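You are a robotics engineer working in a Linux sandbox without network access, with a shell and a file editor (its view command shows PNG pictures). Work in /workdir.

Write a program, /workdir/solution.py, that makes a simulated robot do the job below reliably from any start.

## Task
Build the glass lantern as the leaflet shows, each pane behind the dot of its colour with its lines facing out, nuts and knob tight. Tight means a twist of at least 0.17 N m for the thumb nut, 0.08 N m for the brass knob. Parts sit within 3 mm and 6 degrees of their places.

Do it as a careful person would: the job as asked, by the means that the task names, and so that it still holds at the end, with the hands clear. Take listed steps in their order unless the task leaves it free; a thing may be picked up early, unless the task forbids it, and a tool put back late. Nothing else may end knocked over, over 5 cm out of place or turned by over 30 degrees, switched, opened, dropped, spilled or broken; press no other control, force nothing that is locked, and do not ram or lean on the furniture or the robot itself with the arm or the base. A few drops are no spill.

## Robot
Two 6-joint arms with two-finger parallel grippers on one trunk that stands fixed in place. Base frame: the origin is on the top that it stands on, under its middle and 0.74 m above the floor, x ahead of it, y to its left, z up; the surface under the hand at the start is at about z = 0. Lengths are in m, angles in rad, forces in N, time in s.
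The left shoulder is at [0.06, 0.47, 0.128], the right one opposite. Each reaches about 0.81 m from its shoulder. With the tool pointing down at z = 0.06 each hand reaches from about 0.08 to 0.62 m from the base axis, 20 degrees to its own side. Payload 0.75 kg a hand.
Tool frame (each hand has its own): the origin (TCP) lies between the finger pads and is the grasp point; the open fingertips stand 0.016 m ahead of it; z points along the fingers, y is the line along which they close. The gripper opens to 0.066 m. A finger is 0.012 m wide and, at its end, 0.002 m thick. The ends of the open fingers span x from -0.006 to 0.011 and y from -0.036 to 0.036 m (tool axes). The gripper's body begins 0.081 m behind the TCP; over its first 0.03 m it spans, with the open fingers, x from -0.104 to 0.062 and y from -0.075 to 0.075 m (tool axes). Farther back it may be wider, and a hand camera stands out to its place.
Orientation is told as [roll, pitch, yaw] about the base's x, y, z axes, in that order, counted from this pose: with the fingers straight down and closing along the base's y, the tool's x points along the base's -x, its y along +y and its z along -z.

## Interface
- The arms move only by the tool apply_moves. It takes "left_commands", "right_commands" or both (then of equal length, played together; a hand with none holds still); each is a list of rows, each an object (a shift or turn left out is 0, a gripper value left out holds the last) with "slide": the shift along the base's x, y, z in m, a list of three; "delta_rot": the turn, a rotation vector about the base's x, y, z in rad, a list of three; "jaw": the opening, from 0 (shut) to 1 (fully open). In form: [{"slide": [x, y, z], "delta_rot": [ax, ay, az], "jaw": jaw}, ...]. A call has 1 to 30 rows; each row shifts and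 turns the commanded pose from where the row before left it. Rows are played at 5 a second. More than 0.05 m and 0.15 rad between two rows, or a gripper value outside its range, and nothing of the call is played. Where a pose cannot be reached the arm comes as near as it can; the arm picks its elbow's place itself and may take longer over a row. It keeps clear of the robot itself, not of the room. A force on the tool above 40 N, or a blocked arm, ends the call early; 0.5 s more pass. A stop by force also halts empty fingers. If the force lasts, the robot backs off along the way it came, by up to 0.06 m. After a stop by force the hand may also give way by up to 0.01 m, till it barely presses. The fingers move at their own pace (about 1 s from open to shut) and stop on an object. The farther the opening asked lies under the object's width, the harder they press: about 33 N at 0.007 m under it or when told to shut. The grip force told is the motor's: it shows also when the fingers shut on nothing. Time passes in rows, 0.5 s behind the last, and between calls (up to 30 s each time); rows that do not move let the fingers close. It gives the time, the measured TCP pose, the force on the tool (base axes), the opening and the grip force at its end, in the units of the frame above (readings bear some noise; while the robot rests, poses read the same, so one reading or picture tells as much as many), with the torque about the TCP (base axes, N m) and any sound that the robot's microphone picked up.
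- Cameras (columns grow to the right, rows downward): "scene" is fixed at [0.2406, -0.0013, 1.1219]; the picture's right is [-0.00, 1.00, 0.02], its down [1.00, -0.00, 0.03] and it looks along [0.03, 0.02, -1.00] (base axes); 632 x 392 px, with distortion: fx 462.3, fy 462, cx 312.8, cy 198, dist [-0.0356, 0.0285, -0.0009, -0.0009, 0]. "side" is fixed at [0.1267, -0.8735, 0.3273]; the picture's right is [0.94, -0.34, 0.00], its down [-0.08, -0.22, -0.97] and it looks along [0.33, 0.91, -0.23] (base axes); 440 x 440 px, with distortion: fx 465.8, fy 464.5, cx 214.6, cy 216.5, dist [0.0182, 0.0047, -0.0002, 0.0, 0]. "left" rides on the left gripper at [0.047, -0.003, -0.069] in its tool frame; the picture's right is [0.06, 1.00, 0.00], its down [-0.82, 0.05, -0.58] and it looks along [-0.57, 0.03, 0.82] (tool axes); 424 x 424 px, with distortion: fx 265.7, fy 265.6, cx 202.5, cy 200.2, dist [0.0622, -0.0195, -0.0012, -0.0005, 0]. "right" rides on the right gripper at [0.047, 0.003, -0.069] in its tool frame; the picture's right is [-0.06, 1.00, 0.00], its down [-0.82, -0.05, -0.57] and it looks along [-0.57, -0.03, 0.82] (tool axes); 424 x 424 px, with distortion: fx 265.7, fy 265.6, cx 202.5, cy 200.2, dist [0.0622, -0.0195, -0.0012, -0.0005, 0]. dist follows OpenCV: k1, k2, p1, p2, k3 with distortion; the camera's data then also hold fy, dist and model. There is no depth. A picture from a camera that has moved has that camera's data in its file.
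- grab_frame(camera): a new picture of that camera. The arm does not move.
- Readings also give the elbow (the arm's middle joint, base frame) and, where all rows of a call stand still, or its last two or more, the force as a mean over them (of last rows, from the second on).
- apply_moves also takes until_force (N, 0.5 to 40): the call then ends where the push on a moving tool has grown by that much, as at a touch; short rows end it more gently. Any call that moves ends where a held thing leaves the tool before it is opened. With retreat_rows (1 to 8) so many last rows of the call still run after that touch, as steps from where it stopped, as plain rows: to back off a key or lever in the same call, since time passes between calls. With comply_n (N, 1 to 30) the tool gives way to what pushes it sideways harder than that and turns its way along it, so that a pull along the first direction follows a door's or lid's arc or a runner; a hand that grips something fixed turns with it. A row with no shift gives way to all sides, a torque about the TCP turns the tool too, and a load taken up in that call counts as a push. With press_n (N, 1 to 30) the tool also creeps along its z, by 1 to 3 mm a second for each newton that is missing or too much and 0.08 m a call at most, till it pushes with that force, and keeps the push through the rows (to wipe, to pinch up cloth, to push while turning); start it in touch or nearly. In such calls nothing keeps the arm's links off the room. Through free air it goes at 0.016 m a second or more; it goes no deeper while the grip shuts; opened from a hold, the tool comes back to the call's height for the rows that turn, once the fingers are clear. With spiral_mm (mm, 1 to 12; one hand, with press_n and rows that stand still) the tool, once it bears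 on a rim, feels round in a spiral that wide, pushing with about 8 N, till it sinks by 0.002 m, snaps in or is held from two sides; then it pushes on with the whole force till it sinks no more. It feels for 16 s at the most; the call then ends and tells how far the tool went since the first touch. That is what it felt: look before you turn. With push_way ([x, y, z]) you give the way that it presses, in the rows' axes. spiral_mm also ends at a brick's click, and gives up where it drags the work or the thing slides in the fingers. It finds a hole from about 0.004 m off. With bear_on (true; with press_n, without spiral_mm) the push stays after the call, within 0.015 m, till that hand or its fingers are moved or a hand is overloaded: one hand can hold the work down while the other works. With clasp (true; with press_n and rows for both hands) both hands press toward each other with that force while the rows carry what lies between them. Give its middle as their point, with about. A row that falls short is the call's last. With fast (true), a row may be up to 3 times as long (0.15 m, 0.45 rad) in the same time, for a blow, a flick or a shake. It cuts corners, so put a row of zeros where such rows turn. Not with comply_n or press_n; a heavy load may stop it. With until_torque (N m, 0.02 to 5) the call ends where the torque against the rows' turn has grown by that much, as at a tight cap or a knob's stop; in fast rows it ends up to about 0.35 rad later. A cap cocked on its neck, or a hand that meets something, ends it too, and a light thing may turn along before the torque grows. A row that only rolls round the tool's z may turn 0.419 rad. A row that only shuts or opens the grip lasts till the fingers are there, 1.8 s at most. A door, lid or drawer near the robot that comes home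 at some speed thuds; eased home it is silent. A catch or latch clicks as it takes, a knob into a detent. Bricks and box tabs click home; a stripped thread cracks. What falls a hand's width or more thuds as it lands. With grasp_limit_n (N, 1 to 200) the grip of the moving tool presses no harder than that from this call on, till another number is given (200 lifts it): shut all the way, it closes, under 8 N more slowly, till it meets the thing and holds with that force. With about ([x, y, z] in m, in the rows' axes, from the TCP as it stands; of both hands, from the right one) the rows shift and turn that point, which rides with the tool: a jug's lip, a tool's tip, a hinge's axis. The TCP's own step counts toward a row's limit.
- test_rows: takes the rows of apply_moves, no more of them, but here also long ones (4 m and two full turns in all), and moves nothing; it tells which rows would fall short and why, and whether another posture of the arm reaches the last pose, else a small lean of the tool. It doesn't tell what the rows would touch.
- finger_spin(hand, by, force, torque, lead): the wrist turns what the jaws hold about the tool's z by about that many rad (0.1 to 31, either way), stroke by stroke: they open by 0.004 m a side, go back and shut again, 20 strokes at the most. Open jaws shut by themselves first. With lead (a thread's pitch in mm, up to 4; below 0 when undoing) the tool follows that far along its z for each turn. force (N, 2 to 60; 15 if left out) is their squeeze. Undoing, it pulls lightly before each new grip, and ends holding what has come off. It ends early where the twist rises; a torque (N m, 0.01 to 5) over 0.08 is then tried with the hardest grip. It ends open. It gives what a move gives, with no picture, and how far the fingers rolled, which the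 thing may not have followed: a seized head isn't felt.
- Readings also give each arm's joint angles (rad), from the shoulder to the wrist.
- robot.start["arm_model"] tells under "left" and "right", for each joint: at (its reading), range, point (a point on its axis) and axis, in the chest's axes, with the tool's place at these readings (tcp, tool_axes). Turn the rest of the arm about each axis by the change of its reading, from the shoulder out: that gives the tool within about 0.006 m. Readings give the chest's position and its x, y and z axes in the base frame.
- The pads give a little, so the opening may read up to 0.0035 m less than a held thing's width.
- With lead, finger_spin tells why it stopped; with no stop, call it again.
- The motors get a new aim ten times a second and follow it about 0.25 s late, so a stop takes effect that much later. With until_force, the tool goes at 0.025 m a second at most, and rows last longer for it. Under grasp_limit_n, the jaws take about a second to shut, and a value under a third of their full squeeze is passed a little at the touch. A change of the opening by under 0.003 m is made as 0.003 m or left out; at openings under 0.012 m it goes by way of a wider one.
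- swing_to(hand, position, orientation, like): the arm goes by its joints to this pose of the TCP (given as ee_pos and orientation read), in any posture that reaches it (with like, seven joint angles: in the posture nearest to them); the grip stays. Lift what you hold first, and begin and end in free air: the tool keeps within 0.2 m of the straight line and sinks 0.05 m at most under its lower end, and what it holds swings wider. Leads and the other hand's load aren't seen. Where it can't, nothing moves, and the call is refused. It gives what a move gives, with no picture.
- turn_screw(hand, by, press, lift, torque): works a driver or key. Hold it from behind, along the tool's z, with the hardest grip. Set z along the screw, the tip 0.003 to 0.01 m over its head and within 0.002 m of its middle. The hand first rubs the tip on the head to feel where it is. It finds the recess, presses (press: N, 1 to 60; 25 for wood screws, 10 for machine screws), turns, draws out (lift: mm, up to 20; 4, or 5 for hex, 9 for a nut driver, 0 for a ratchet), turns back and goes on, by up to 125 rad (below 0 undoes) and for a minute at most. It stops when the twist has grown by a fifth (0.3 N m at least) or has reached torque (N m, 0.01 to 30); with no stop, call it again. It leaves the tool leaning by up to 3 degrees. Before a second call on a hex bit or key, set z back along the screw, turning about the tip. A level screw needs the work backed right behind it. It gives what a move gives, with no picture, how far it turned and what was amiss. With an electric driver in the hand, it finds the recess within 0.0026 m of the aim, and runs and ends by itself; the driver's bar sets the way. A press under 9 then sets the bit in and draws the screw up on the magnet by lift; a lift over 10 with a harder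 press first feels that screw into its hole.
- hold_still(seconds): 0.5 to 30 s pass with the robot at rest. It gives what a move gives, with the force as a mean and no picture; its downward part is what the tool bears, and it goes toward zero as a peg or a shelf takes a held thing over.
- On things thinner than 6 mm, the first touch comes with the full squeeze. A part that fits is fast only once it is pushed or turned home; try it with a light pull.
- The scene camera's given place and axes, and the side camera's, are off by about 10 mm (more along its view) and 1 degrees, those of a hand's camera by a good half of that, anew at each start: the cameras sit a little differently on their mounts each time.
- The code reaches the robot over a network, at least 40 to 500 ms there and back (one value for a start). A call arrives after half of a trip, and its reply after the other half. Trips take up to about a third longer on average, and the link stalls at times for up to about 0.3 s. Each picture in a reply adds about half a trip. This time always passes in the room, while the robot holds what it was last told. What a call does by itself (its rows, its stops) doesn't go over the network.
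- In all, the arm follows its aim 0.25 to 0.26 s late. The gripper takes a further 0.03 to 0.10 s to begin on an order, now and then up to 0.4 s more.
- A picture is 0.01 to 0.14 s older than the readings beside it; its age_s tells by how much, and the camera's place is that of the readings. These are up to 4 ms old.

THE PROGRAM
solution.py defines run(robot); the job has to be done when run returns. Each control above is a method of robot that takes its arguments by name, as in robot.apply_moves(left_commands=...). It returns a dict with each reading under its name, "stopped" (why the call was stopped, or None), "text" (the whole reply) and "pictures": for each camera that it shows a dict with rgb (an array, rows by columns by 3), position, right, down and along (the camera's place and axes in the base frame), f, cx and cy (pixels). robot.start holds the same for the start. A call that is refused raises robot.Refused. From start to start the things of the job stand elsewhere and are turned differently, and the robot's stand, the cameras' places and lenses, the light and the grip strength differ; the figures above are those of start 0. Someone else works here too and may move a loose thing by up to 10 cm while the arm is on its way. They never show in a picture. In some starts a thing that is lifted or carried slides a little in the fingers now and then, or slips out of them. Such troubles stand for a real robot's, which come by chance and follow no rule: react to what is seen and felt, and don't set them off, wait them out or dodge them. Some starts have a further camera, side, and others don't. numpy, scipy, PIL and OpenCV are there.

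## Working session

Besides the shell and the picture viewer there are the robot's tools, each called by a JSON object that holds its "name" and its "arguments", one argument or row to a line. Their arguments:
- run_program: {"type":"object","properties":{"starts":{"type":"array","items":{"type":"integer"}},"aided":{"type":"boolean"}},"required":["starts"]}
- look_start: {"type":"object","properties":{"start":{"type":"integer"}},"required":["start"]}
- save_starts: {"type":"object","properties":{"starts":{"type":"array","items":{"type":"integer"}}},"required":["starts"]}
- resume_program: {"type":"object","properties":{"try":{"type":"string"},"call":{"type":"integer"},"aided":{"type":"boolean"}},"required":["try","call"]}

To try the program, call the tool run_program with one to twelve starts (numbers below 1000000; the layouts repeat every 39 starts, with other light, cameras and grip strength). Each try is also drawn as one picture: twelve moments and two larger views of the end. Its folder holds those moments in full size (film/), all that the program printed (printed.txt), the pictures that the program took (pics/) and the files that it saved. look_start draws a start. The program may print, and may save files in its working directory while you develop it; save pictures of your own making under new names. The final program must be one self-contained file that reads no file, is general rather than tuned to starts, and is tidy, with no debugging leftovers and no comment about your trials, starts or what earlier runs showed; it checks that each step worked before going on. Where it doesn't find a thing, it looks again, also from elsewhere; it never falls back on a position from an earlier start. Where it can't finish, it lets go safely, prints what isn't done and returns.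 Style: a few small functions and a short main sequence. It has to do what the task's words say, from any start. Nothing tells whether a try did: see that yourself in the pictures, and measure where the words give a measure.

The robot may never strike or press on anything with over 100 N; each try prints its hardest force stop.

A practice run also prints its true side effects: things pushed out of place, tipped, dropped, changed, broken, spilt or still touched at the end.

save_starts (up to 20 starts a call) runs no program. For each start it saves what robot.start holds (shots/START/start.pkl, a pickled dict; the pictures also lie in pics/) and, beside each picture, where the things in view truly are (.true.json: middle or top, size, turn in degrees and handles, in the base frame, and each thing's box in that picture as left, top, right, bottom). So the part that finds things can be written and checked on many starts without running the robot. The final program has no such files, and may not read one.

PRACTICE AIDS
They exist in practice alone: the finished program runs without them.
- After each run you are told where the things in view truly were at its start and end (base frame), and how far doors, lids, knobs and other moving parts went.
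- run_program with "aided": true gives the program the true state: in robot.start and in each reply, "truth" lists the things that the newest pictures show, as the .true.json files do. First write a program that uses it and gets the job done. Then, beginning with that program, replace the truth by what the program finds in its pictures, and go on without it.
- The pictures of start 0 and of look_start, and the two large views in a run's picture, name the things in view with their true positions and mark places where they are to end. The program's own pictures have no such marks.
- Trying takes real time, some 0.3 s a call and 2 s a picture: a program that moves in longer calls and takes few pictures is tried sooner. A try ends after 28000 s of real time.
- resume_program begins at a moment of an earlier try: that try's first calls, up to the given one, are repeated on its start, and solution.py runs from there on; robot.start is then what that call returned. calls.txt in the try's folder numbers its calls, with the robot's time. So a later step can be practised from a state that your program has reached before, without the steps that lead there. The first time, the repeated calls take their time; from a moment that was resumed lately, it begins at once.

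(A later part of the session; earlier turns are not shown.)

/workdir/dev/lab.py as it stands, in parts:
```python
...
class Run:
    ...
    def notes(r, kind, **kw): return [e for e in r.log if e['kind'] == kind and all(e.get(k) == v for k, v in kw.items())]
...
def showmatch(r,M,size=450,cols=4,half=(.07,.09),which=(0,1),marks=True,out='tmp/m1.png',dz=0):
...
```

View /workdir/tmp/m1.png

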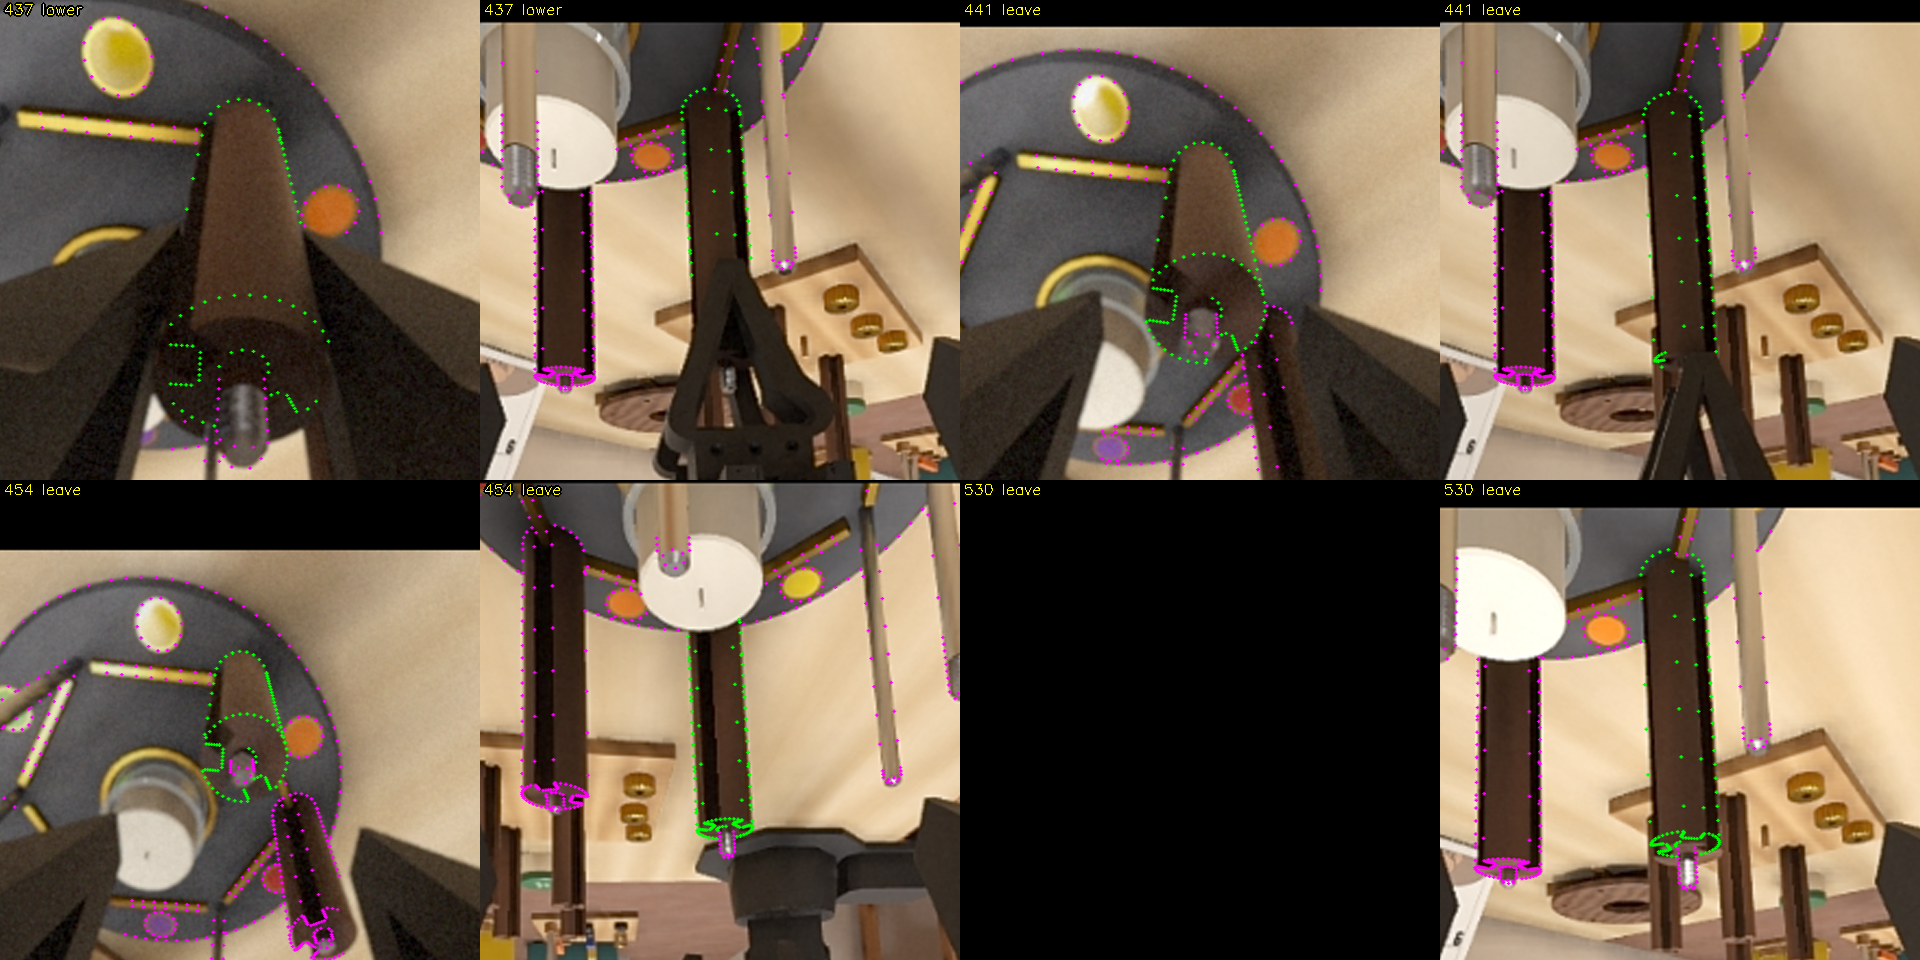

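```bash
cd /workdir; cat src/d_shapes.py
```

```text
# ---------------------------------------------------------------- the parts

COLOURS = ["red", "orange", "yellow", "green", "blue", "purple"]
BASE_RADIUS, BASE_TOP, RAIL_TOP = 0.0954, 0.02, 0.0246
POST_HEIGHT, PANE_HEIGHT, RING_HEIGHT = 0.106, 0.1, 0.008
RING_RADIUS, RING_BORE, ROD_CIRCLE = 0.088, 0.03, 0.072
PANE_CIRCLE = ROD_CIRCLE * np.cos(SIXTH / 2)
RODS = [ROD_CIRCLE * heading((k + 0.5) * SIXTH) for k in range(6)]
ROD_TOPS = [0.131, 0.143] * 3


class Shape:
    def __init__(self, outline, *solids, clear=False):
        self.outline, self.solids, self.clear = outline, solids, clear


def rim(radius, near, far, eye, count, change=0):
    """A circle that lies at one height on the eye's side, and at another beyond."""
    line = circle(radius, far, count, change)
    line[line[:, 6:9] @ eye > radius, 2] = near
    return line


def base_outline(eye):
    lines = [rim(BASE_RADIUS, 0.0017, BASE_TOP - 0.0033, eye, 90, 1)]
    for k in range(6):
        out, along = heading(k * SIXTH), heading(k * SIXTH + np.pi / 2)
        lines.append(circle(0.0096, BASE_TOP + 0.0003, 14, -1, 0.08 * out))
        for side in (1, -1):
            middle = (PANE_CIRCLE + side * 0.002) * out + RAIL_TOP * Z
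            lines.append(segment(middle - 0.026 * along, middle + 0.026 * along, side * out, 8, -1))
    return np.vstack(lines)


def rods_outline(eye):
    lines = [base_outline(eye)]
    for rod, top in zip(RODS, ROD_TOPS):
        lines += [flanks([(0.003, 0.03), (0.003, 0.122)], eye, 8, at=rod), circle(0.0021, top, 6, at=rod),
                  flanks([(0.003, 0.126), (0.003, top - 0.001)], eye, int((top - 0.124) / 0.002), at=rod)]
    return np.vstack(lines)


def post_outline(eye):
    """The grooves open a sixth of a turn to either side of the post's x axis."""
    skin = np.vstack([circle(0.012, POST_HEIGHT, 40), circle(0.012, 0, 24),
                      flanks([(0.012, 0), (0.012, POST_HEIGHT)], eye, 20)])
    lines, top = [circle(0.0034, POST_HEIGHT, 14, 1)], POST_HEIGHT * Z
    for angle in (SIXTH, -SIXTH):
        out, along = heading(angle), heading(angle + np.pi / 2)
        skin = skin[skin[:, 6:9] @ out < 0.95]
        lines.append(segment(0.006 * out - 0.003 * along + top, 0.006 * out + 0.003 * along + top, out, 6))
        for wall in (0.0035 * along, -0.0035 * along):
            lines.append(segment(0.0067 * out + wall + top, 0.011 * out + wall + top, -wall / norm(wall), 6))
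            lines.append(segment(0.0115 * out + wall, 0.0115 * out + wall + top, -wall / norm(wall), 6))
    return np.vstack(lines + [skin])


def pane_outline(eye):
    """The lined face looks along the pane's y axis."""
    lines, top = [], PANE_HEIGHT * Z
    for side in (1, -1):
        face, end = side * 0.003 * Y, side * 0.029 * X
        for level in (0 * Z, top):
            lines.append(segment(level + face - 0.028 * X, level + face + 0.028 * X, side * Y, 16))
            lines.append(segment(level + end - 0.002 * Y, level + end + 0.002 * Y, side * X, 4))
        lines += [segment(end + edge, end + edge + top, side * X, 12) for edge in (face, -face)]
    return np.vstack(lines)


def ring_outline(eye):
    lines = [rim(RING_RADIUS, 0.0006, RING_HEIGHT - 0.0006, eye, 160), rim(RING_BORE, RING_HEIGHT, 0, eye, 60)]
    return np.vstack(lines + [circle(0.0036, RING_HEIGHT, 16, 1, rod) for rod in RODS])


def cup_outline(eye):
    foot = circle(0.0242, 0, 36)
    return np.vstack([foot[foot[:, 6:9] @ eye > 0.025], circle(0.025, 0.032, 36), circle(0.0219, 0.032, 36),
                      circle(0.022, 0.0055, 36), flanks([(0.0242, 0), (0.025, 0.032)], eye, 8)])


def turned_shape(profiles, circles):
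    """A shape from convex (radius, height) profiles and its sharp rims as (radius, height)."""
    rims = [circle(r, z, 12 + int(r * 900)) for r, z in circles]
    return Shape(lambda eye: np.vstack(rims + [flanks(profile, eye, 8) for profile in profiles]),
                 *[lathe(profile, sides=16) for profile in profiles])


SHAPES = {
    "base": Shape(base_outline, lathe([(BASE_RADIUS, 0), (BASE_RADIUS, BASE_TOP - 0.0033)], sides=24),
                  *[lathe([(0.003, BASE_TOP), (0.003, top)], rod, 6) for rod, top in zip(RODS, ROD_TOPS)]),
    "cup": Shape(cup_outline, lathe([(0.0242, 0), (0.025, 0.032)], sides=16), clear=True),
    "candle": turned_shape([[(0.02, 0), (0.02, 0.0485)]], [(0.02, 0), (0.02, 0.0485)]),
    "post": Shape(post_outline, lathe([(0.012, 0), (0.012, POST_HEIGHT)])),
    "pane": Shape(pane_outline, box((-0.029, 0.029), (-0.003, 0.003), (0, PANE_HEIGHT))),
    "ring": Shape(ring_outline, lathe([(RING_RADIUS, 0), (RING_RADIUS, RING_HEIGHT)], sides=36), clear=True),
    "nut": turned_shape([[(0.0125, 0), (0.0125, 0.012)]], [(0.0125, 0), (0.0125, 0.012), (0.003, 0.012)]),
    "cap": turned_shape([[(0.034, 0.006), (0.034, 0.0075)], [(0.0213, 0), (0.0213, 0.0267)],
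                         [(0.026, 0.0267), (0.003, 0.0376)], [(0.003, 0.0376), (0.003, 0.0445)]],
                        [(0.034, 0.0075), (0.026, 0.0267)]),
    "knob": turned_shape([[(0.0085, 0), (0.0085, 0.0105)], [(0.0125, 0.0105), (0.0125, 0.023), (0.001, 0.0295)]],
                         [(0.0085, 0), (0.0125, 0.0105), (0.0125, 0.023)]),
}


class Part:
    def __init__(self, kind, T, colour=None):
        self.kind, self.shape, self.pose, self.colour = kind, SHAPES[kind], T, colour
        self.seated, self.lying = kind == "base", T[2, 2] < 0.3
        self.seat, self.refuges, self.watched_from = None, (), []

    @property
    def radius(self):
        return norm(self.shape.solids[0].points[:, :2], axis=1).max()

    @property
    def solids(self):
        return [solid.at(self.pose) for solid in self.shape.solids]


def solids_of(parts):
    return [solid for part in parts for solid in part.solids]
```

```bash
cd /workdir; cat src/c_vision.py
```

```text
# ---------------------------------------------------------------- pictures

def camera_pose(picture):
    axes = np.array([picture["right"], picture["down"], picture["along"]]).T
    return pose(picture["position"], Rotation.from_matrix(axes).as_matrix())


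def sample(image, uv):
    uv = uv.astype(np.float32)
    return cv2.remap(image, uv[..., 0], uv[..., 1], cv2.INTER_CUBIC, borderMode=cv2.BORDER_REPLICATE)


def grain_of(image, faint):
    """How clearly an edge runs through each pixel, as a vector at twice the angle of its normal."""
    smooth = np.log(cv2.GaussianBlur(image.clip(0), (0, 0), 0.7) + 40)
    gx, gy = (cv2.Sobel(smooth, cv2.CV_32F, *order) for order in ((1, 0), (0, 1)))
    xx, yy, xy = (cv2.transform(a * b, np.ones((1, 3))) for a, b in ((gx, gx), (gy, gy), (gx, gy)))
    return np.dstack([xx - yy, 2 * xy]) / (xx + yy + faint)[..., None]


def tint_of(rgb):
    """Red over green, green over blue, and brightness, as logarithms."""
    return np.log(rgb.clip(0) + 12) @ np.array([[1, 0, 0], [-1, 1, 1], [0, -1, 0]], np.float32)


class View:
    """A picture with its lens, its camera's pose and, in the camera's frame, the fingers that hide some of it."""

    def __init__(self, picture):
        self.image = picture["rgb"].astype(np.float32)
        self.focal = np.array([picture["f"], picture.get("fy", picture["f"])])
        self.centre = np.array([picture["cx"], picture["cy"]])
        self.distortion = np.array(picture.get("dist", np.zeros(5)), float)
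        self.pose = camera_pose(picture)
        self.blinds = []

    def project(self, points):
        p = carry(inv(self.pose), points)
        x, y = np.moveaxis(p[..., :2] / np.maximum(p[..., 2:], 1e-3), -1, 0).clip(-3, 3)
        k1, k2, p1, p2, k3 = self.distortion
        r = np.minimum(x * x + y * y, 2)
        bulge = 1 + r * (k1 + r * (k2 + r * k3))
        return self.centre + self.focal * np.stack([x * bulge + 2 * p1 * x * y + p2 * (r + 2 * x * x),
                                                    y * bulge + 2 * p2 * x * y + p1 * (r + 2 * y * y)], -1)

    def rays(self, uv):
        flat = cv2.undistortPoints(((uv - self.centre) / self.focal).reshape(-1, 1, 2), np.eye(3), self.distortion)
        return np.c_[flat.reshape(-1, 2), np.ones(len(flat))] @ self.pose[:3, :3].T

    def grain(self):
        return cv2.GaussianBlur(grain_of(self.image, 0.1), (0, 0), 1.2)

    def unhidden(self):
        """A mask of the pixels that the blinds leave free."""
        height, width = self.image.shape[:2]
        uv = np.stack(np.meshgrid(np.arange(2.0, width, 4), np.arange(2.0, height, 4)), -1)
        free = self.shows(self.pose[:3, 3] + self.rays(uv)).reshape(uv.shape[:2]).astype(np.float32)
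        return cv2.resize(cv2.erode(free, np.ones((3, 3))), (width, height))

    def frames(self, uv):
        return ((uv > 3) & (uv < np.array(self.image.shape[1::-1]) - 4)).all(-1)

    def shows(self, points, others=()):
        seen, local = self.frames(self.project(points)), carry(inv(self.pose), points)
        for solid in self.blinds:
            seen[seen] = ~solid.hides(local[seen], 0 * Z, 0.0015)
        for solid in others:
            seen[seen] = ~solid.hides(points[seen], self.pose[:3, 3], 0.0005)
        return seen


# An outline is an array with a row for each point on an edge: the point, the edge's direction, a direction
# across it, and whether the picture gets brighter (1) or darker (-1) that way, or may do either (0).

def circle(radius, height, count, change=0, at=np.zeros(3)):
    angles = (np.arange(count) + 0.5) * 2 * np.pi / count
    out = heading(angles)
    return np.c_[at + radius * out + height * Z, heading(angles + np.pi / 2), out, np.full(count, change)]


def segment(a, b, across, count, change=0):
    a, b = np.array(a, float), np.array(b, float)
    share = (np.arange(count)[:, None] + 0.5) / count
    return np.c_[a + share * (b - a), np.tile(np.r_[(b - a) / norm(b - a), across, change], (count, 1))]


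def flanks(profile, eye, count, change=0, at=np.zeros(3)):
    """The silhouette of a body of revolution."""
    lines, eye = [np.zeros((0, 10))], eye - at
    for (r0, z0), (r1, z1) in zip(profile, profile[1:]):
        cosine = (r0 + (r1 - r0) * (eye[2] - z0) / (z1 - z0 + 1e-9)) / (norm(eye[:2]) + 1e-9)
        for side in (1, -1) if abs(cosine) < 1 else ():
            out = heading(bearing(eye) + side * np.arccos(cosine))
            lines.append(segment(at + r0 * out + z0 * Z, at + r1 * out + z1 * Z, out, count, change))
    return np.vstack(lines)


def outline_in(view, shape, T, others=()):
    """What a view shows of a shape's outline at a pose: points, pixels, normals and brightness changes."""
    eye = carry(inv(T), view.pose[:3, 3])
    outline = shape.outline(eye)
    for solid in () if shape.clear else shape.solids:
        outline = outline[~solid.hides(outline[:, :3], eye, -0.0002)]
    outline = outline[view.shows(carry(T, outline[:, :3]), others)]
    points = carry(T, outline[:, :3])
    uv = view.project(points)
    along, across = (view.project(points + 1e-4 * outline[:, i:i + 3] @ T[:3, :3].T) - uv for i in (3, 6))
    normal = along[:, ::-1] * [1, -1] / (norm(along, axis=1, keepdims=True) + 1e-12)
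    normal *= np.where((normal * across).sum(1) < 0, -1, 1)[:, None]
    spread = norm(along, axis=1) * norm(points - view.pose[:3, 3], axis=1) > 0.12e-4 * view.focal[0]
    return points[spread], uv[spread], normal[spread], outline[spread, 9]


def nearest_edges(view, uv, normal, change, span):
    """For each pixel, how far along its normal the likeliest edge lies, and how clear that edge is."""
    steps = np.arange(-span - 1, span + 1.01, 0.5)
    line = uv[:, None] + steps[:, None] * normal[:, None]
    profile = sum(sample(view.image, line + side * normal[:, None, ::-1] * [1, -1]) for side in (-1, 0, 1)) / 3
    slope = profile[:, 2:] - profile[:, :-2]
    strength = norm(slope, axis=2) * (change[:, None] * slope.sum(2) >= 0)
    strength *= 100 / (profile[:, 1:-1].max(2).clip(0) + 40)
    before, peak, after, steps = strength[:, :-2], strength[:, 1:-1], strength[:, 2:], steps[2:-2]
    score = np.minimum(peak, 25) * ((peak >= before) & (peak > after)) * np.exp(-(steps / span) ** 2)
    best = np.arange(len(uv)), score.argmax(1)
    bend = np.minimum(before[best] - 2 * peak[best] + after[best], -1e-6)
    clarity = np.clip((peak[best] - 3) / 12, 0, 1) * (score[best] > 0)
    return (steps[best[1]] + 0.25 * (before[best] - after[best]) / bend) * (clarity > 0), clarity


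# A body is a list of parts or views that move as one, with the expected error along and about a frame's axes.
Body = collections.namedtuple("Body", "things frame freedom")
FIXED = 1e-5


def edge_terms(view, part, bodies, others, span):
    """For each point seen of a part's outline: how the bodies' motions shift it, and the nearest edge."""
    points, uv, normal, change = outline_in(view, part.shape, part.pose, others)
    if not len(points):
        return np.zeros((0, 6 * len(bodies) + 2))
    pull = np.stack([((view.project(points + 1e-5 * axis) - uv) * normal).sum(1) / 1e-5 for axis in (X, Y, Z)], 1)
    slopes = [((part in things) - (view in things)) * slope @ frame[:3, :3]
              for things, frame, _ in bodies for slope in (pull, np.cross(points - frame[:3, 3], pull))]
    return np.column_stack(slopes + list(nearest_edges(view, uv, normal, change, span)))


def adjust(views, parts, bodies, spans=(8, 5, 3, 2, 2), others=()):
    """Moves the bodies till the parts' outlines lie on the edges in the views.

    Gives for each part how well each of its points has met an edge, and the information matrix."""
    prior = np.diag(np.concatenate([body.freedom for body in bodies]) ** -2)
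    bodies, x = list(bodies), np.zeros(len(prior))
    for span in spans:
        solids = {part: part.solids for part in parts} if len(parts) > 1 else {}
        screens = [[solid for other in solids if other is not part for solid in solids[other]] for part in parts]
        terms = [np.vstack([edge_terms(view, part, bodies, screen + list(others), span) for view in views])
                 for part, screen in zip(parts, screens)]
        rows = np.vstack(terms)
        J, offset, clarity, dx = rows[:, :-2], rows[:, -2], rows[:, -1], 0 * x
        for _ in range(4):
            weight = 2 * clarity / (1 + (3 * (offset - J @ dx) / span) ** 2) ** 2
            information = J.T @ (J * weight[:, None]) + prior
            dx = np.linalg.solve(information, J.T @ (weight * offset) - prior @ x)
        x += dx
        for index, (body, step) in enumerate(zip(bodies, dx.reshape(-1, 6))):
            bodies[index] = body._replace(frame=body.frame @ motion(step))
            for thing in body.things:
                thing.pose = bodies[index].frame @ inv(body.frame) @ thing.pose
    return [(np.abs(rows[:, -2] - rows[:, :-2] @ dx) < 1) * np.sqrt(rows[:, -1]) for rows in terms], information


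def share_of(hits):
    return hits.sum() / max(len(hits), 10)


def fit(views, part, T, freedom, frame=None, spans=(8, 5, 3, 2, 2), others=()):
    """The pose near T that fits a part to the views, the share of its outline found and the information matrix."""
    part = copy.copy(part)
    part.pose = T
    hits, information = adjust(views, [part], [Body([part], T if frame is None else frame, freedom)], spans, others)
    return part.pose, share_of(hits[0]), information


def scan(views, shape, T, reach, others=(), count=4):
    """The shifts of a pose, up to the reach along each axis, that put most of the outline on edges."""
    step = min(3 * norm(view.pose[:3, 3] - carry(T, shape.solids[0].middle)) / view.focal[0] for view in views)
    axes = [np.linspace(-r, r, 1 + 2 * min(int(r / step + 0.5), 16)) * (r > step / 2) for r in reach]
    shifts = np.stack(np.meshgrid(*axes, indexing="ij"), -1)
    score = np.zeros(shifts.shape[:3])
    for view in views:
        points, _, normal, _ = outline_in(view, shape, T, others)
        for point, (nx, ny) in list(zip(points, normal))[::1 + len(points) // 150]:
            u, v = np.moveaxis(view.project(point + shifts).round().astype(int), -1, 0)
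            grain = view.grain[v.clip(0, len(view.grain) - 1), u.clip(0, view.grain.shape[1] - 1)]
            score += grain @ [nx * nx - ny * ny, 2 * nx * ny]
    peaks = score == ndimage.maximum_filter(score, 3)
    return [pose(shift) @ T for shift in shifts[peaks][np.argsort(-score[peaks])[:count]]]
```

```bash
cd /workdir; cat > tmp/a.py <<'E'
from dev.lab import *
r=Run('032_start112')
for c in range(1414,1440):
    n,kw,q=r.replies[c]
    if n=='apply_moves':
        side='right' if 'right_commands' in kw else 'left'
        print(c,side,len(kw[side+'_commands']),np.array(q['right_ee_pos'])*1e3,q['right_orientation'],q['right_ft_force'],q['right_gripper_width'],q['stopped'])
M=[m for m in r.notes('match') if m['call'] in (1426,1431,1439)]
M=[M[0],M[2],M[3]]
showmatch(r,M,size=480,cols=3,half=(.03,.03),which=(0,),out='tmp/m1.png');showmatch(r,M,size=480,cols=3,half=(.03,.03),which=(1,),out='tmp/m2.png')
cv2.imwrite('tmp/m1.png',np.vstack([cv2.imread('tmp/m1.png'),cv2.imread('tmp/m2.png')]))
E
./py tmp/a.py; for f in runs/03[012]_start*/printed.txt; do grep -A2 -E "LINED" $f | grep -A1 -B1 -E "^ *[0-9]+ roll" | grep -v "^--" | sed 's/ \+/ /g; s/| part.*//' | awk '/LINED/{l=$0; sub(/.*off/,"",l); sub(/turn.*tilt/,"t",l)} /roll/{r=$0; sub(/.* roll/,"",r); sub(/torque/,"",r)} / M /{m=$0; sub(/.*start_thread/,"",m); sub(/L .* off/,"",m); print l"|"r"|"m}' ; done | sed 's/\[ /[/g; s/ \]/]/g' | head -80
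```

```text
1415 right 4 [103.8  88.8  17.1] [-0.011, -0.005, 1.562] [0.2, 6.6, 5.5] 0.0469 None
1416 right 2 [103.8  87.8  13.8] [-0.009, -0.002, 1.56] [-0.7, -1.6, 3.2] 0.0469 None
1418 right 1 [104.4  87.6  11.3] [-0.016, -0.002, 1.562] [-2.2, -19.2, 0.8] 0.0223 None
1419 right 9 [104.4  88.5  73.3] [-0.016, -0.007, 1.562] [-1.4, -3.3, -9.3] 0.0223 None
1420 right 27 [260.1 -93.4 190.3] [0.0, 0.023, -2.786] [8.7, 14.5, 4.6] 0.0223 None
1421 left 24 [260.  -94.3 189.8] [0.0, 0.023, -2.786] [5.0, 11.0, 2.3] 0.0223 None
1424 right 10 [263.3 -90.  159.3] [0.007, -0.014, -2.78] [1.0, 2.7, 6.0] 0.0223 None
1427 right 6 [264.8 -88.9 152.7] [-0.002, -0.004, -2.782] [4.6, 8.3, 12.9] 0.0225 None
1428 right 30 [263.9 -92.9 150.2] [-0.019, 0.002, -0.449] [-5.3, -11.6, 0.3] 0.0223 None
1429 right 10 [263.2 -92.1 149.5] [-0.014, -0.017, -1.676] [-6.5, -9.2, 1.7] 0.0223 None
1432 right 2 [263.3 -92.  149.6] [-0.014, -0.017, -1.676] [-3.4, -5.8, -5.6] 0.0223 None
1433 right 1 [263.7 -91.9 149.7] [-0.012, -0.017, -1.676] [2.5, 4.8, 1.4] 0.0394 None
1434 right 30 [261.7 -90.6 165.8] [-0.007, 0.003, 1.907] [1.8, 2.1, -5.7] 0.0394 None
1435 right 18 [264.4 -89.3 170.3] [0.005, 0.042, -2.461] [10.1, 9.1, 20.3] 0.0385 None
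1436 right 2 [265.8 -89.8 169.5] [0.005, 0.044, -2.468] [7.8, 2.9, 21.8] 0.0385 None
1437 right 2 [257.2 -89.8 147.7] [0.019, -0.017, -2.459] [3.9, 2.4, 10.0] 0.0394 None
 [-0.22 -0.27 7.12] t [-0.8 0.2] [0.9 -2.5 4.4]| 5.19 did 5.19 moved [2.8 1.1 -3.7]  0.04 [4.5 -6.8 6.6] 0.0224| 0.73/48  1.0 1.1 3.7 0.0 tilt -1.0 -0.3 
 [-0.2 0.11 2.51] t [0. -0.] [5. -32.1 6.9]| 5.14 did 5.14 moved [-0.2 0.1 -1.]  -0.01 [1.2 -2.1 8.7] 0.0224| 0.86/63  -1.0 0.5 5.4 0.0 tilt -2.4 -0.9 
 [-0.58 0.28 3.67] t [-0.1 0.3] [0.9 2.2 5.3]| 5.13 did 5.13 moved [-2.8 1.3 -3.3]  0.06 [1.3 6.2 6.6] 0.0224| 0.64/66  0.5 -1.4 2.3 0.0 tilt 0.6 1.9 
 [0.73 0.24 4.03] t [0. -0.3] [7.9 18.2 5.3]| 5.26 did 5.25 moved [-0.5 -0.3 -0.7]  0.08 [0.3 -0.7 2.6] 0.024| 0.80/74  0.1 0.6 5.0 0.0 tilt -0.5 0.2 
 [-0. -0.44 2.7] t [-0.2 0.3] [1.7 -3.3 5.8]| 5.16 did 5.15 moved [0.7 0.2 -1.3]  0.05 [1.6 -3.3 7.4] 0.0226| 0.63/53  0.8 -0.8 5.5 0.0 tilt -1.3 -1.6 
 [0.28 -0.41 9.97] t [-0.1 -0.] [3.8 -24.8 5.4]| 3.80 did 3.80 moved [0.3 0.4 -1.]  0.06 [-0.9 7. -2.3] 0.0224| 0.71/59  1.6 0.3 5.1 0.0 tilt -1.9 -0.9 
 [0.03 -0.56 2.88] t [0.1 -0.1] [1. 3.3 5.8]| 5.17 did 5.17 moved [-1.5 0.5 -1.7]  0.00 [2.9 5.4 9.3] 0.0224| 0.47/62  -0.4 -0.3 2.8 0.0 tilt 1.6 0.0 
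 [0.55 -0.14 3.49] t [0.1 0.7] [7.9 21.1 5.6]| 5.01 did 5.00 moved [-2.1 0.8 -1.5]  0.07 [1.4 8.1 8.2] 0.024| 0.71/65  0.2 1.7 5.3 0.0 tilt -1.1 -1.2 
 [-0.13 -0.01 3.31] t [-0.8 0.] [1.4 -2.7 5.2]| 5.17 did 5.16 moved [1.1 0.4 -4.3]  0.12 [1.9 -1.8 2.8] 0.0224| 0.51/41  -2.1 -0.0 -0.3 0.0 tilt -2.1 -2.0 
 [0.22 0.39 2.42] t [0. -0.1] [-0.2 2.3 5.8]| 5.04 did 5.04 moved [-2.6 0.4 -2.8]  0.08 [-0.8 7.5 6.1] 0.0224| 0.39/49  -1.3 0.4 0.2 0.0 tilt 2.7 0.9 
 [-0.18 -0.84 3.36] t [-0.2 -0.1] [-0.8 3.1 4.6]| 5.07 did 5.06 moved [-0.2 1.4 -2.3]  0.02 [5.2 9.2 8.7] 0.0224| 0.49/63  0.1 -0.0 2.4 0.0 tilt 1.7 1.0 
 [-0.17 -0.47 3.08] t [0.1 -0.] [6.2 14.5 4.8]| 5.18 did 5.18 moved [-1.1 -0.7 -1.]  0.05 [3.1 9.3 10.4] 0.0241| 0.76/64  -0.9 -0.1 4.9 0.0 tilt -0.8 0.5 
 [0.13 -0.58 5.77] t [-0.6 0.] [-1. 3.7 0.8]| 5.07 did 5.06 moved [-1.1 -0.2 -1.8]  0.06 [0.9 -2.8 6.7] 0.0226| 0.66/54  0.6 -1.3 5.1 0.0 tilt -2.6 -3.0 
 [-0.38 0.35 5.07] t [0.1 -0.2] [0.4 -3.8 4.7]| 5.11 did 5.10 moved [3.3 1.4 -2.8]  0.09 [1.3 0.8 3.8] 0.0224| 0.38/40  -1.4 -1.2 -0.7 0.0 tilt 0.1 0.5 
 [0.72 -0.01 4.51] t [-0.4 0.7] [1.2 3.7 5.6]| 5.13 did 5.12 moved [-1.9 0.4 -2.1]  0.06 [-1.4 -2.5 -2.1] 0.0227| 0.65/54  0.4 -0.1 5.7 0.0 tilt 3.1 1.8 
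 [-0.66 -0.35 1.4] t [-0.4 -0.] [1.5 4.1 6.1]| 5.11 did 5.11 moved [-0.2 -0.2 -2.1]  0.06 [1.6 1.1 5.9] 0.0225| 0.68/59  -0.3 0.3 4.6 0.0 tilt 2.7 1.9 
 [0.57 0.32 2.89] t [0.1 -0.7] [7.7 19.7 5.8]| 5.19 did 5.18 moved [-0.7 -1.1 -0.9]  0.05 [1.9 5.6 9.8] 0.0239| 0.64/73  -0.2 0.4 5.7 0.0 tilt -1.4 -0.3 
 [0.53 -0.58 6.42] t [-0.5 0.2] [2.5 -4.7 6.9]| 5.02 did 5.00 moved [2.1 0.5 -1.9]  0.09 [4.2 -8.1 8.9] 0.0223| 0.74/59  -0.4 -1.1 5.5 0.0 tilt -3.6 -1.8 
 [0.14 0.19 5.73] t [-1.5 0.8] [4.4 -31.5 7.1]| 5.25 did 5.24 moved [0.4 -0.1 -2.2]  0.07 [2.2 -12.1 11.5] 0.0223| 0.83/63  -0.7 -0.0 5.7 0.0 tilt -1.1 1.5 
 [0.08 -0.58 -0.19] t [-0.1 -0.4] [1.4 2.1 5.]| 5.09 did 5.09 moved [-0.7 0.4 -1.1]  0.07 [-0.7 -2.2 4.4] 0.0223| 0.83/60  1.0 0.9 5.0 0.0 tilt 0.2 -0.2 
 [0.24 -0.36 6.71] t [0.1 0.2] [7.7 17.8 5.1]| 5.17 did 5.17 moved [0.2 -0.2 -1.]  0.08 [3. 5.5 11.5] 0.0238| 0.87/73  -0.1 0.5 5.2 0.0 tilt -0.4 0.2 
 [0.07 0.61 5.08] t [0.2 -0.3] [2.5 -5.6 5.4]| 5.10 did 5.10 moved [0.9 0.5 -2.2]  0.01 [5.7 -12.4 11.1] 0.0226| 0.72/52  0.0 -0.2 5.7 0.0 tilt -0.8 -4.2 
 [0.32 -0.72 1.96] t [0.1 -0.6] [1. 2.7 6.]| 5.19 did 5.18 moved [-1.6 -3.1 -3.2]  0.09 [-6.5 -9.2 1.7] 0.0223| 0.43/53  -3.6 -0.4 0.8 0.0 tilt 2.3 0.2 
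 [0.38 -0.24 1.01] t [-0.1 0.9] [1.5 2.4 6.2]| 5.20 did 5.19 moved [-3.4 1.3 -4.]  0.05 [-0.1 4.6 6.7] 0.0223| 0.51/51  1.0 0.7 -0.8 0.0 tilt -0.7 0.4 
 [0.07 0.17 1.99] t [-0.4 0.3] [0.2 2.8 6.5]| 5.20 did 5.19 moved [-2.8 -0.1 -2.7]  0.09 [-2.3 -0.9 3.4] 0.0227| 0.48/52  2.1 0.1 1.2 0.0 tilt 2.6 2.2 
 [0.09 0.24 1.87] t [-0.1 0.1] [2.5 4.1 6.5]| 5.15 did 5.15 moved [0.3 0.6 -2.5]  0.07 [-1.2 -3. 2.7] 0.0227| 0.71/62  2.0 0.0 5.4 0.0 tilt 1.7 1.0 
 [-0.08 0.86 3.05] t [-0.4 0.1] [1.7 8.2 6.3]| 5.02 did 5.01 moved [-2.6 -0.5 -1.4]  0.06 [-1.3 1. 7.4] 0.0241| 0.71/66  -0.4 1.0 4.8 0.0 tilt -2.8 0.3 
 [0.01 0.27 2.81] t [-1. -0.] [0.8 -2.2 5.1]| 5.19 did 5.17 moved [1.6 0.4 -1.9]  0.04 [-0.4 1.9 2.6] 0.0225| 0.41/66  -1.3 -0.9 1.7 0.0 tilt -2.8 -2.6 
 [0.38 -0.03 3.55] t [0.2 -0.1] [1.1 2.3 6.]| 5.15 did 5.14 moved [-2.9 0.6 -3.5]  0.06 [-2.7 -2.8 -0.9] 0.0226| 0.72/53  0.9 -0.9 5.6 0.0 tilt 2.4 1.6 
 [-0.32 0.01 4.03] t [-0.4 0.2] [6.3 -13.3 4.2]| 5.20 did 5.20 moved [3.8 1.4 -2.8]  0.06 [3.6 -2.9 2.5] 0.0224| 0.46/56  -1.3 -1.3 0.5 0.0 tilt -0.9 -0.5 
 [-0.5 0.05 4.53] t [1. -0.3] [1.7 -1.6 5.5]| 5.20 did 5.20 moved [3.1 2.5 -3.8]  0.02 [8.2 -11.9 13.] 0.0226| 0.73/47  -0.6 0.1 6.4 0.0 tilt 1.6 5.3 
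 [0.28 0.4 4.19] t [-0.6 0.6] [7. 25.7 8.]| 5.13 did 5.13 moved [-0.4 -0.5 -0.9]  0.06 [0.6 -0.6 5.7] 0.0241| 0.81/70  -0.0 1.0 5.5 0.0 tilt -1.5 -0.2 
 [0.54 0.48 2.53] t [0. 0.2] [0.8 -3.3 4.7]| 3.28 did 3.27 moved [2. 3.2 -1.1]  0.02 [0.3 3.8 7.5] 0.0224| 0.64/67  -0.9 0.5 4.1 0.0 tilt 0.5 -0.2 
 [-0.37 0.12 2.97] t [-0.3 0.] [8. -30.4 7.7]| 5.13 did 5.13 moved [0.2 -0.2 -1.4]  0.06 [6.7 -21.4 18.] 0.0224| 0.76/59  0.2 -0.8 5.1 0.0 tilt -2.0 -1.1 
 [0.15 -0.66 3.23] t [-0.3 0.2] [2.1 -3.3 5.9]| 5.20 did 5.19 moved [0.1 0.2 -1.3]  0.04 [-0.4 -2.1 4.] 0.0224| 0.75/55  1.3 0.2 5.4 0.0 tilt -1.1 -1.1 
 [-0.31 -0.45 2.54] t [0. -0.4] [8. 25.2 6.6]| 5.11 did 5.10 moved [-0.2 -0.2 -2.5]  0.07 [3.4 13. 15.3] 0.0242| 0.90/72  -0.0 -0.5 5.4 0.0 tilt -1.6 -1.1 
 [-0.22 0. 4.8] t [-0.5 0.1] [13.9 -26. 6.4]| 5.20 did 5.20 moved [1.3 0.5 -0.9]  0.05 [-1.3 2.7 2.1] 0.0224| 0.81/51  -0.3 0.3 5.5 0.0 tilt -2.0 -1.4 
 [0.14 0.29 8.73] t [-2.7 1.3] [4.3 -18.3 3.3]| 5.20 did 5.19 moved [0.3 0.1 -1.]  0.05 [3.3 -14.8 11.1] 0.0224| 0.87/62  -0.6 1.0 5.1 0.0 tilt -3.3 -1.1 
 [0.18 0.73 3.26] t [-0.3 0.2] [1.4 1. 5.1]| 5.27 did 5.26 moved [-0.2 -4.4 -3.8]  0.05 [-1. -4.3 5.9] 0.0224| 0.63/58  2.6 1.5 3.1 0.0 tilt -0.9 0.9 
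 [0.3 0.66 5.28] t [0.2 -0.] [7. 18.6 4.5]| 5.14 did 5.14 moved [-1.4 -0.1 -1.1]  0.09 [-1. 1.4 6.5] 0.0241| 0.91/67  0.0 0.5 4.9 0.0 tilt -0.7 0.0 
 [0.02 -0.86 4.55] t [-0.4 -0.1] [2.5 -6.6 5.8]| 5.25 did 5.24 moved [0.6 0.1 -2.]  0.09 [1.4 -3.6 6.] 0.0241| 0.55/42  -0.4 -0.6 -1.3 0.0 tilt -1.0 -1.5 
 [-0.49 0.09 5.56] t [-0.4 -0.] [1.2 -6.6 5.8]| 5.15 did 5.15 moved [-0.4 0.2 -1.3]  0.04 [0.6 -0.4 5.8] 0.0223| 0.74/53  -0.0 -0.0 5.3 0.0 tilt -2.1 -1.4 
 [-0.27 0.35 -2.82] t [-0.3 0.8] [-5.4 25.6 -9.9]| 5.08 did 5.08 moved [-0.7 0.3 -1.2]  0.07 [-2.5 6.4 2.3] 0.0223| 0.82/57  -1.2 -0.4 5.9 0.0 tilt -1.9 -0.8 
 [-0.6 -0.31 3.57] t [-0.2 0.1] [1.5 3.7 6.5]| 5.23 did 5.23 moved [-0.2 0.4 -1.4]  0.09 [-0.3 -0.6 4.6] 0.0223| 0.79/63  0.2 0.7 4.7 0.0 tilt 1.1 1.0 
 [0.38 0. 5.11] t [0.1 0.1] [8.9 20.9 6.6]| 5.08 did 5.07 moved [0.4 -0.7 -1.1]  0.06 [3.3 8.7 10.1] 0.0239| 0.76/72  0.2 0.1 5.1 0.0 tilt -0.5 -0.4 
 [-0.22 0.64 7.53] t [-0.8 0.1] [1.6 -5.8 -0.2]| 5.15 did 5.15 moved [0.9 0.1 -1.2]  0.08 [2.8 -6.9 6.9] 0.024| 0.82/54  0.4 -1.0 4.4 0.0 tilt -1.5 -0.3 
 [0.14 0.29 2.31] t [0.2 -0.3] [-0.9 3.5 6.4]| 5.03 did 5.02 moved [0.3 -0.5 -1.8]  0.06 [1.3 6.2 9.5] 0.0226| 0.75/57  0.3 0.3 5.6 0.0 tilt 2.3 0.9 
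 [-0.42 -0.65 3.94] t [0. 0.2] [2.6 3.2 6.3]| 5.06 did 5.05 moved [-1. 0.5 -1.3]  0.07 [2.2 5.1 7.8] 0.0223| 0.81/58  0.6 0.1 4.8 0.0 tilt 1.4 0.6 
 [-0.39 0.81 5.13] t [0. 0.1] [6.9 18.5 5.6]| 5.15 did 5.15 moved [-1.3 -0.8 -1.8]  0.04 [-2.2 -4.9 2.2] 0.0238| 0.83/68  -0.6 0.1 4.9 0.0 tilt -1.1 -0.1 
 [0.13 0.05 3.29] t [0.4 -0.5] [1. -2.5 5.7]| 5.12 did 5.11 moved [-0.1 0. -1.5]  0.05 [1.7 -10.1 13.] 0.0226| 0.84/57  0.9 -0.7 5.3 0.0 tilt -1.7 -1.9 
 [-0.69 -0.63 3.35] t [-0.2 -0.] [8.5 -34.1 7.7]| 5.06 did 5.06 moved [-0.5 -0.8 -2.1]  0.09 [4.1 -17.6 13.4] 0.0226| 0.68/54  0.5 -0.5 5.5 0.0 tilt -1.7 0.2 
 [-0.4 -0.54 6.8] t [-0.7 0.1] [4.4 -21.5 4.2]| 3.89 did 3.89 moved [0.6 0.1 -2.4]  0.10 [2.3 -10.2 10.8] 0.0225| 0.84/54  -0.2 0.4 5.0 0.0 tilt 0.2 -0.2 
 [-0.26 0.43 6.95] t [0.2 -0.3] [10.2 -24.2 5.9]| 5.25 did 5.24 moved [2.3 0.7 -3.5]  0.03 [-5.4 14.1 -3.9] 0.0223| 0.76/60  0.5 0.6 4.7 0.0 tilt -0.7 -1.0 
 [-0.67 0.43 2.83] t [-0.5 0.3] [6.6 27.3 7.]| 5.11 did 5.10 moved [-1.3 0.6 -2.2]  0.09 [3. 18. 16.4] 0.0239| 0.64/63  0.4 0.1 5.2 0.0 tilt -0.4 0.4 
```

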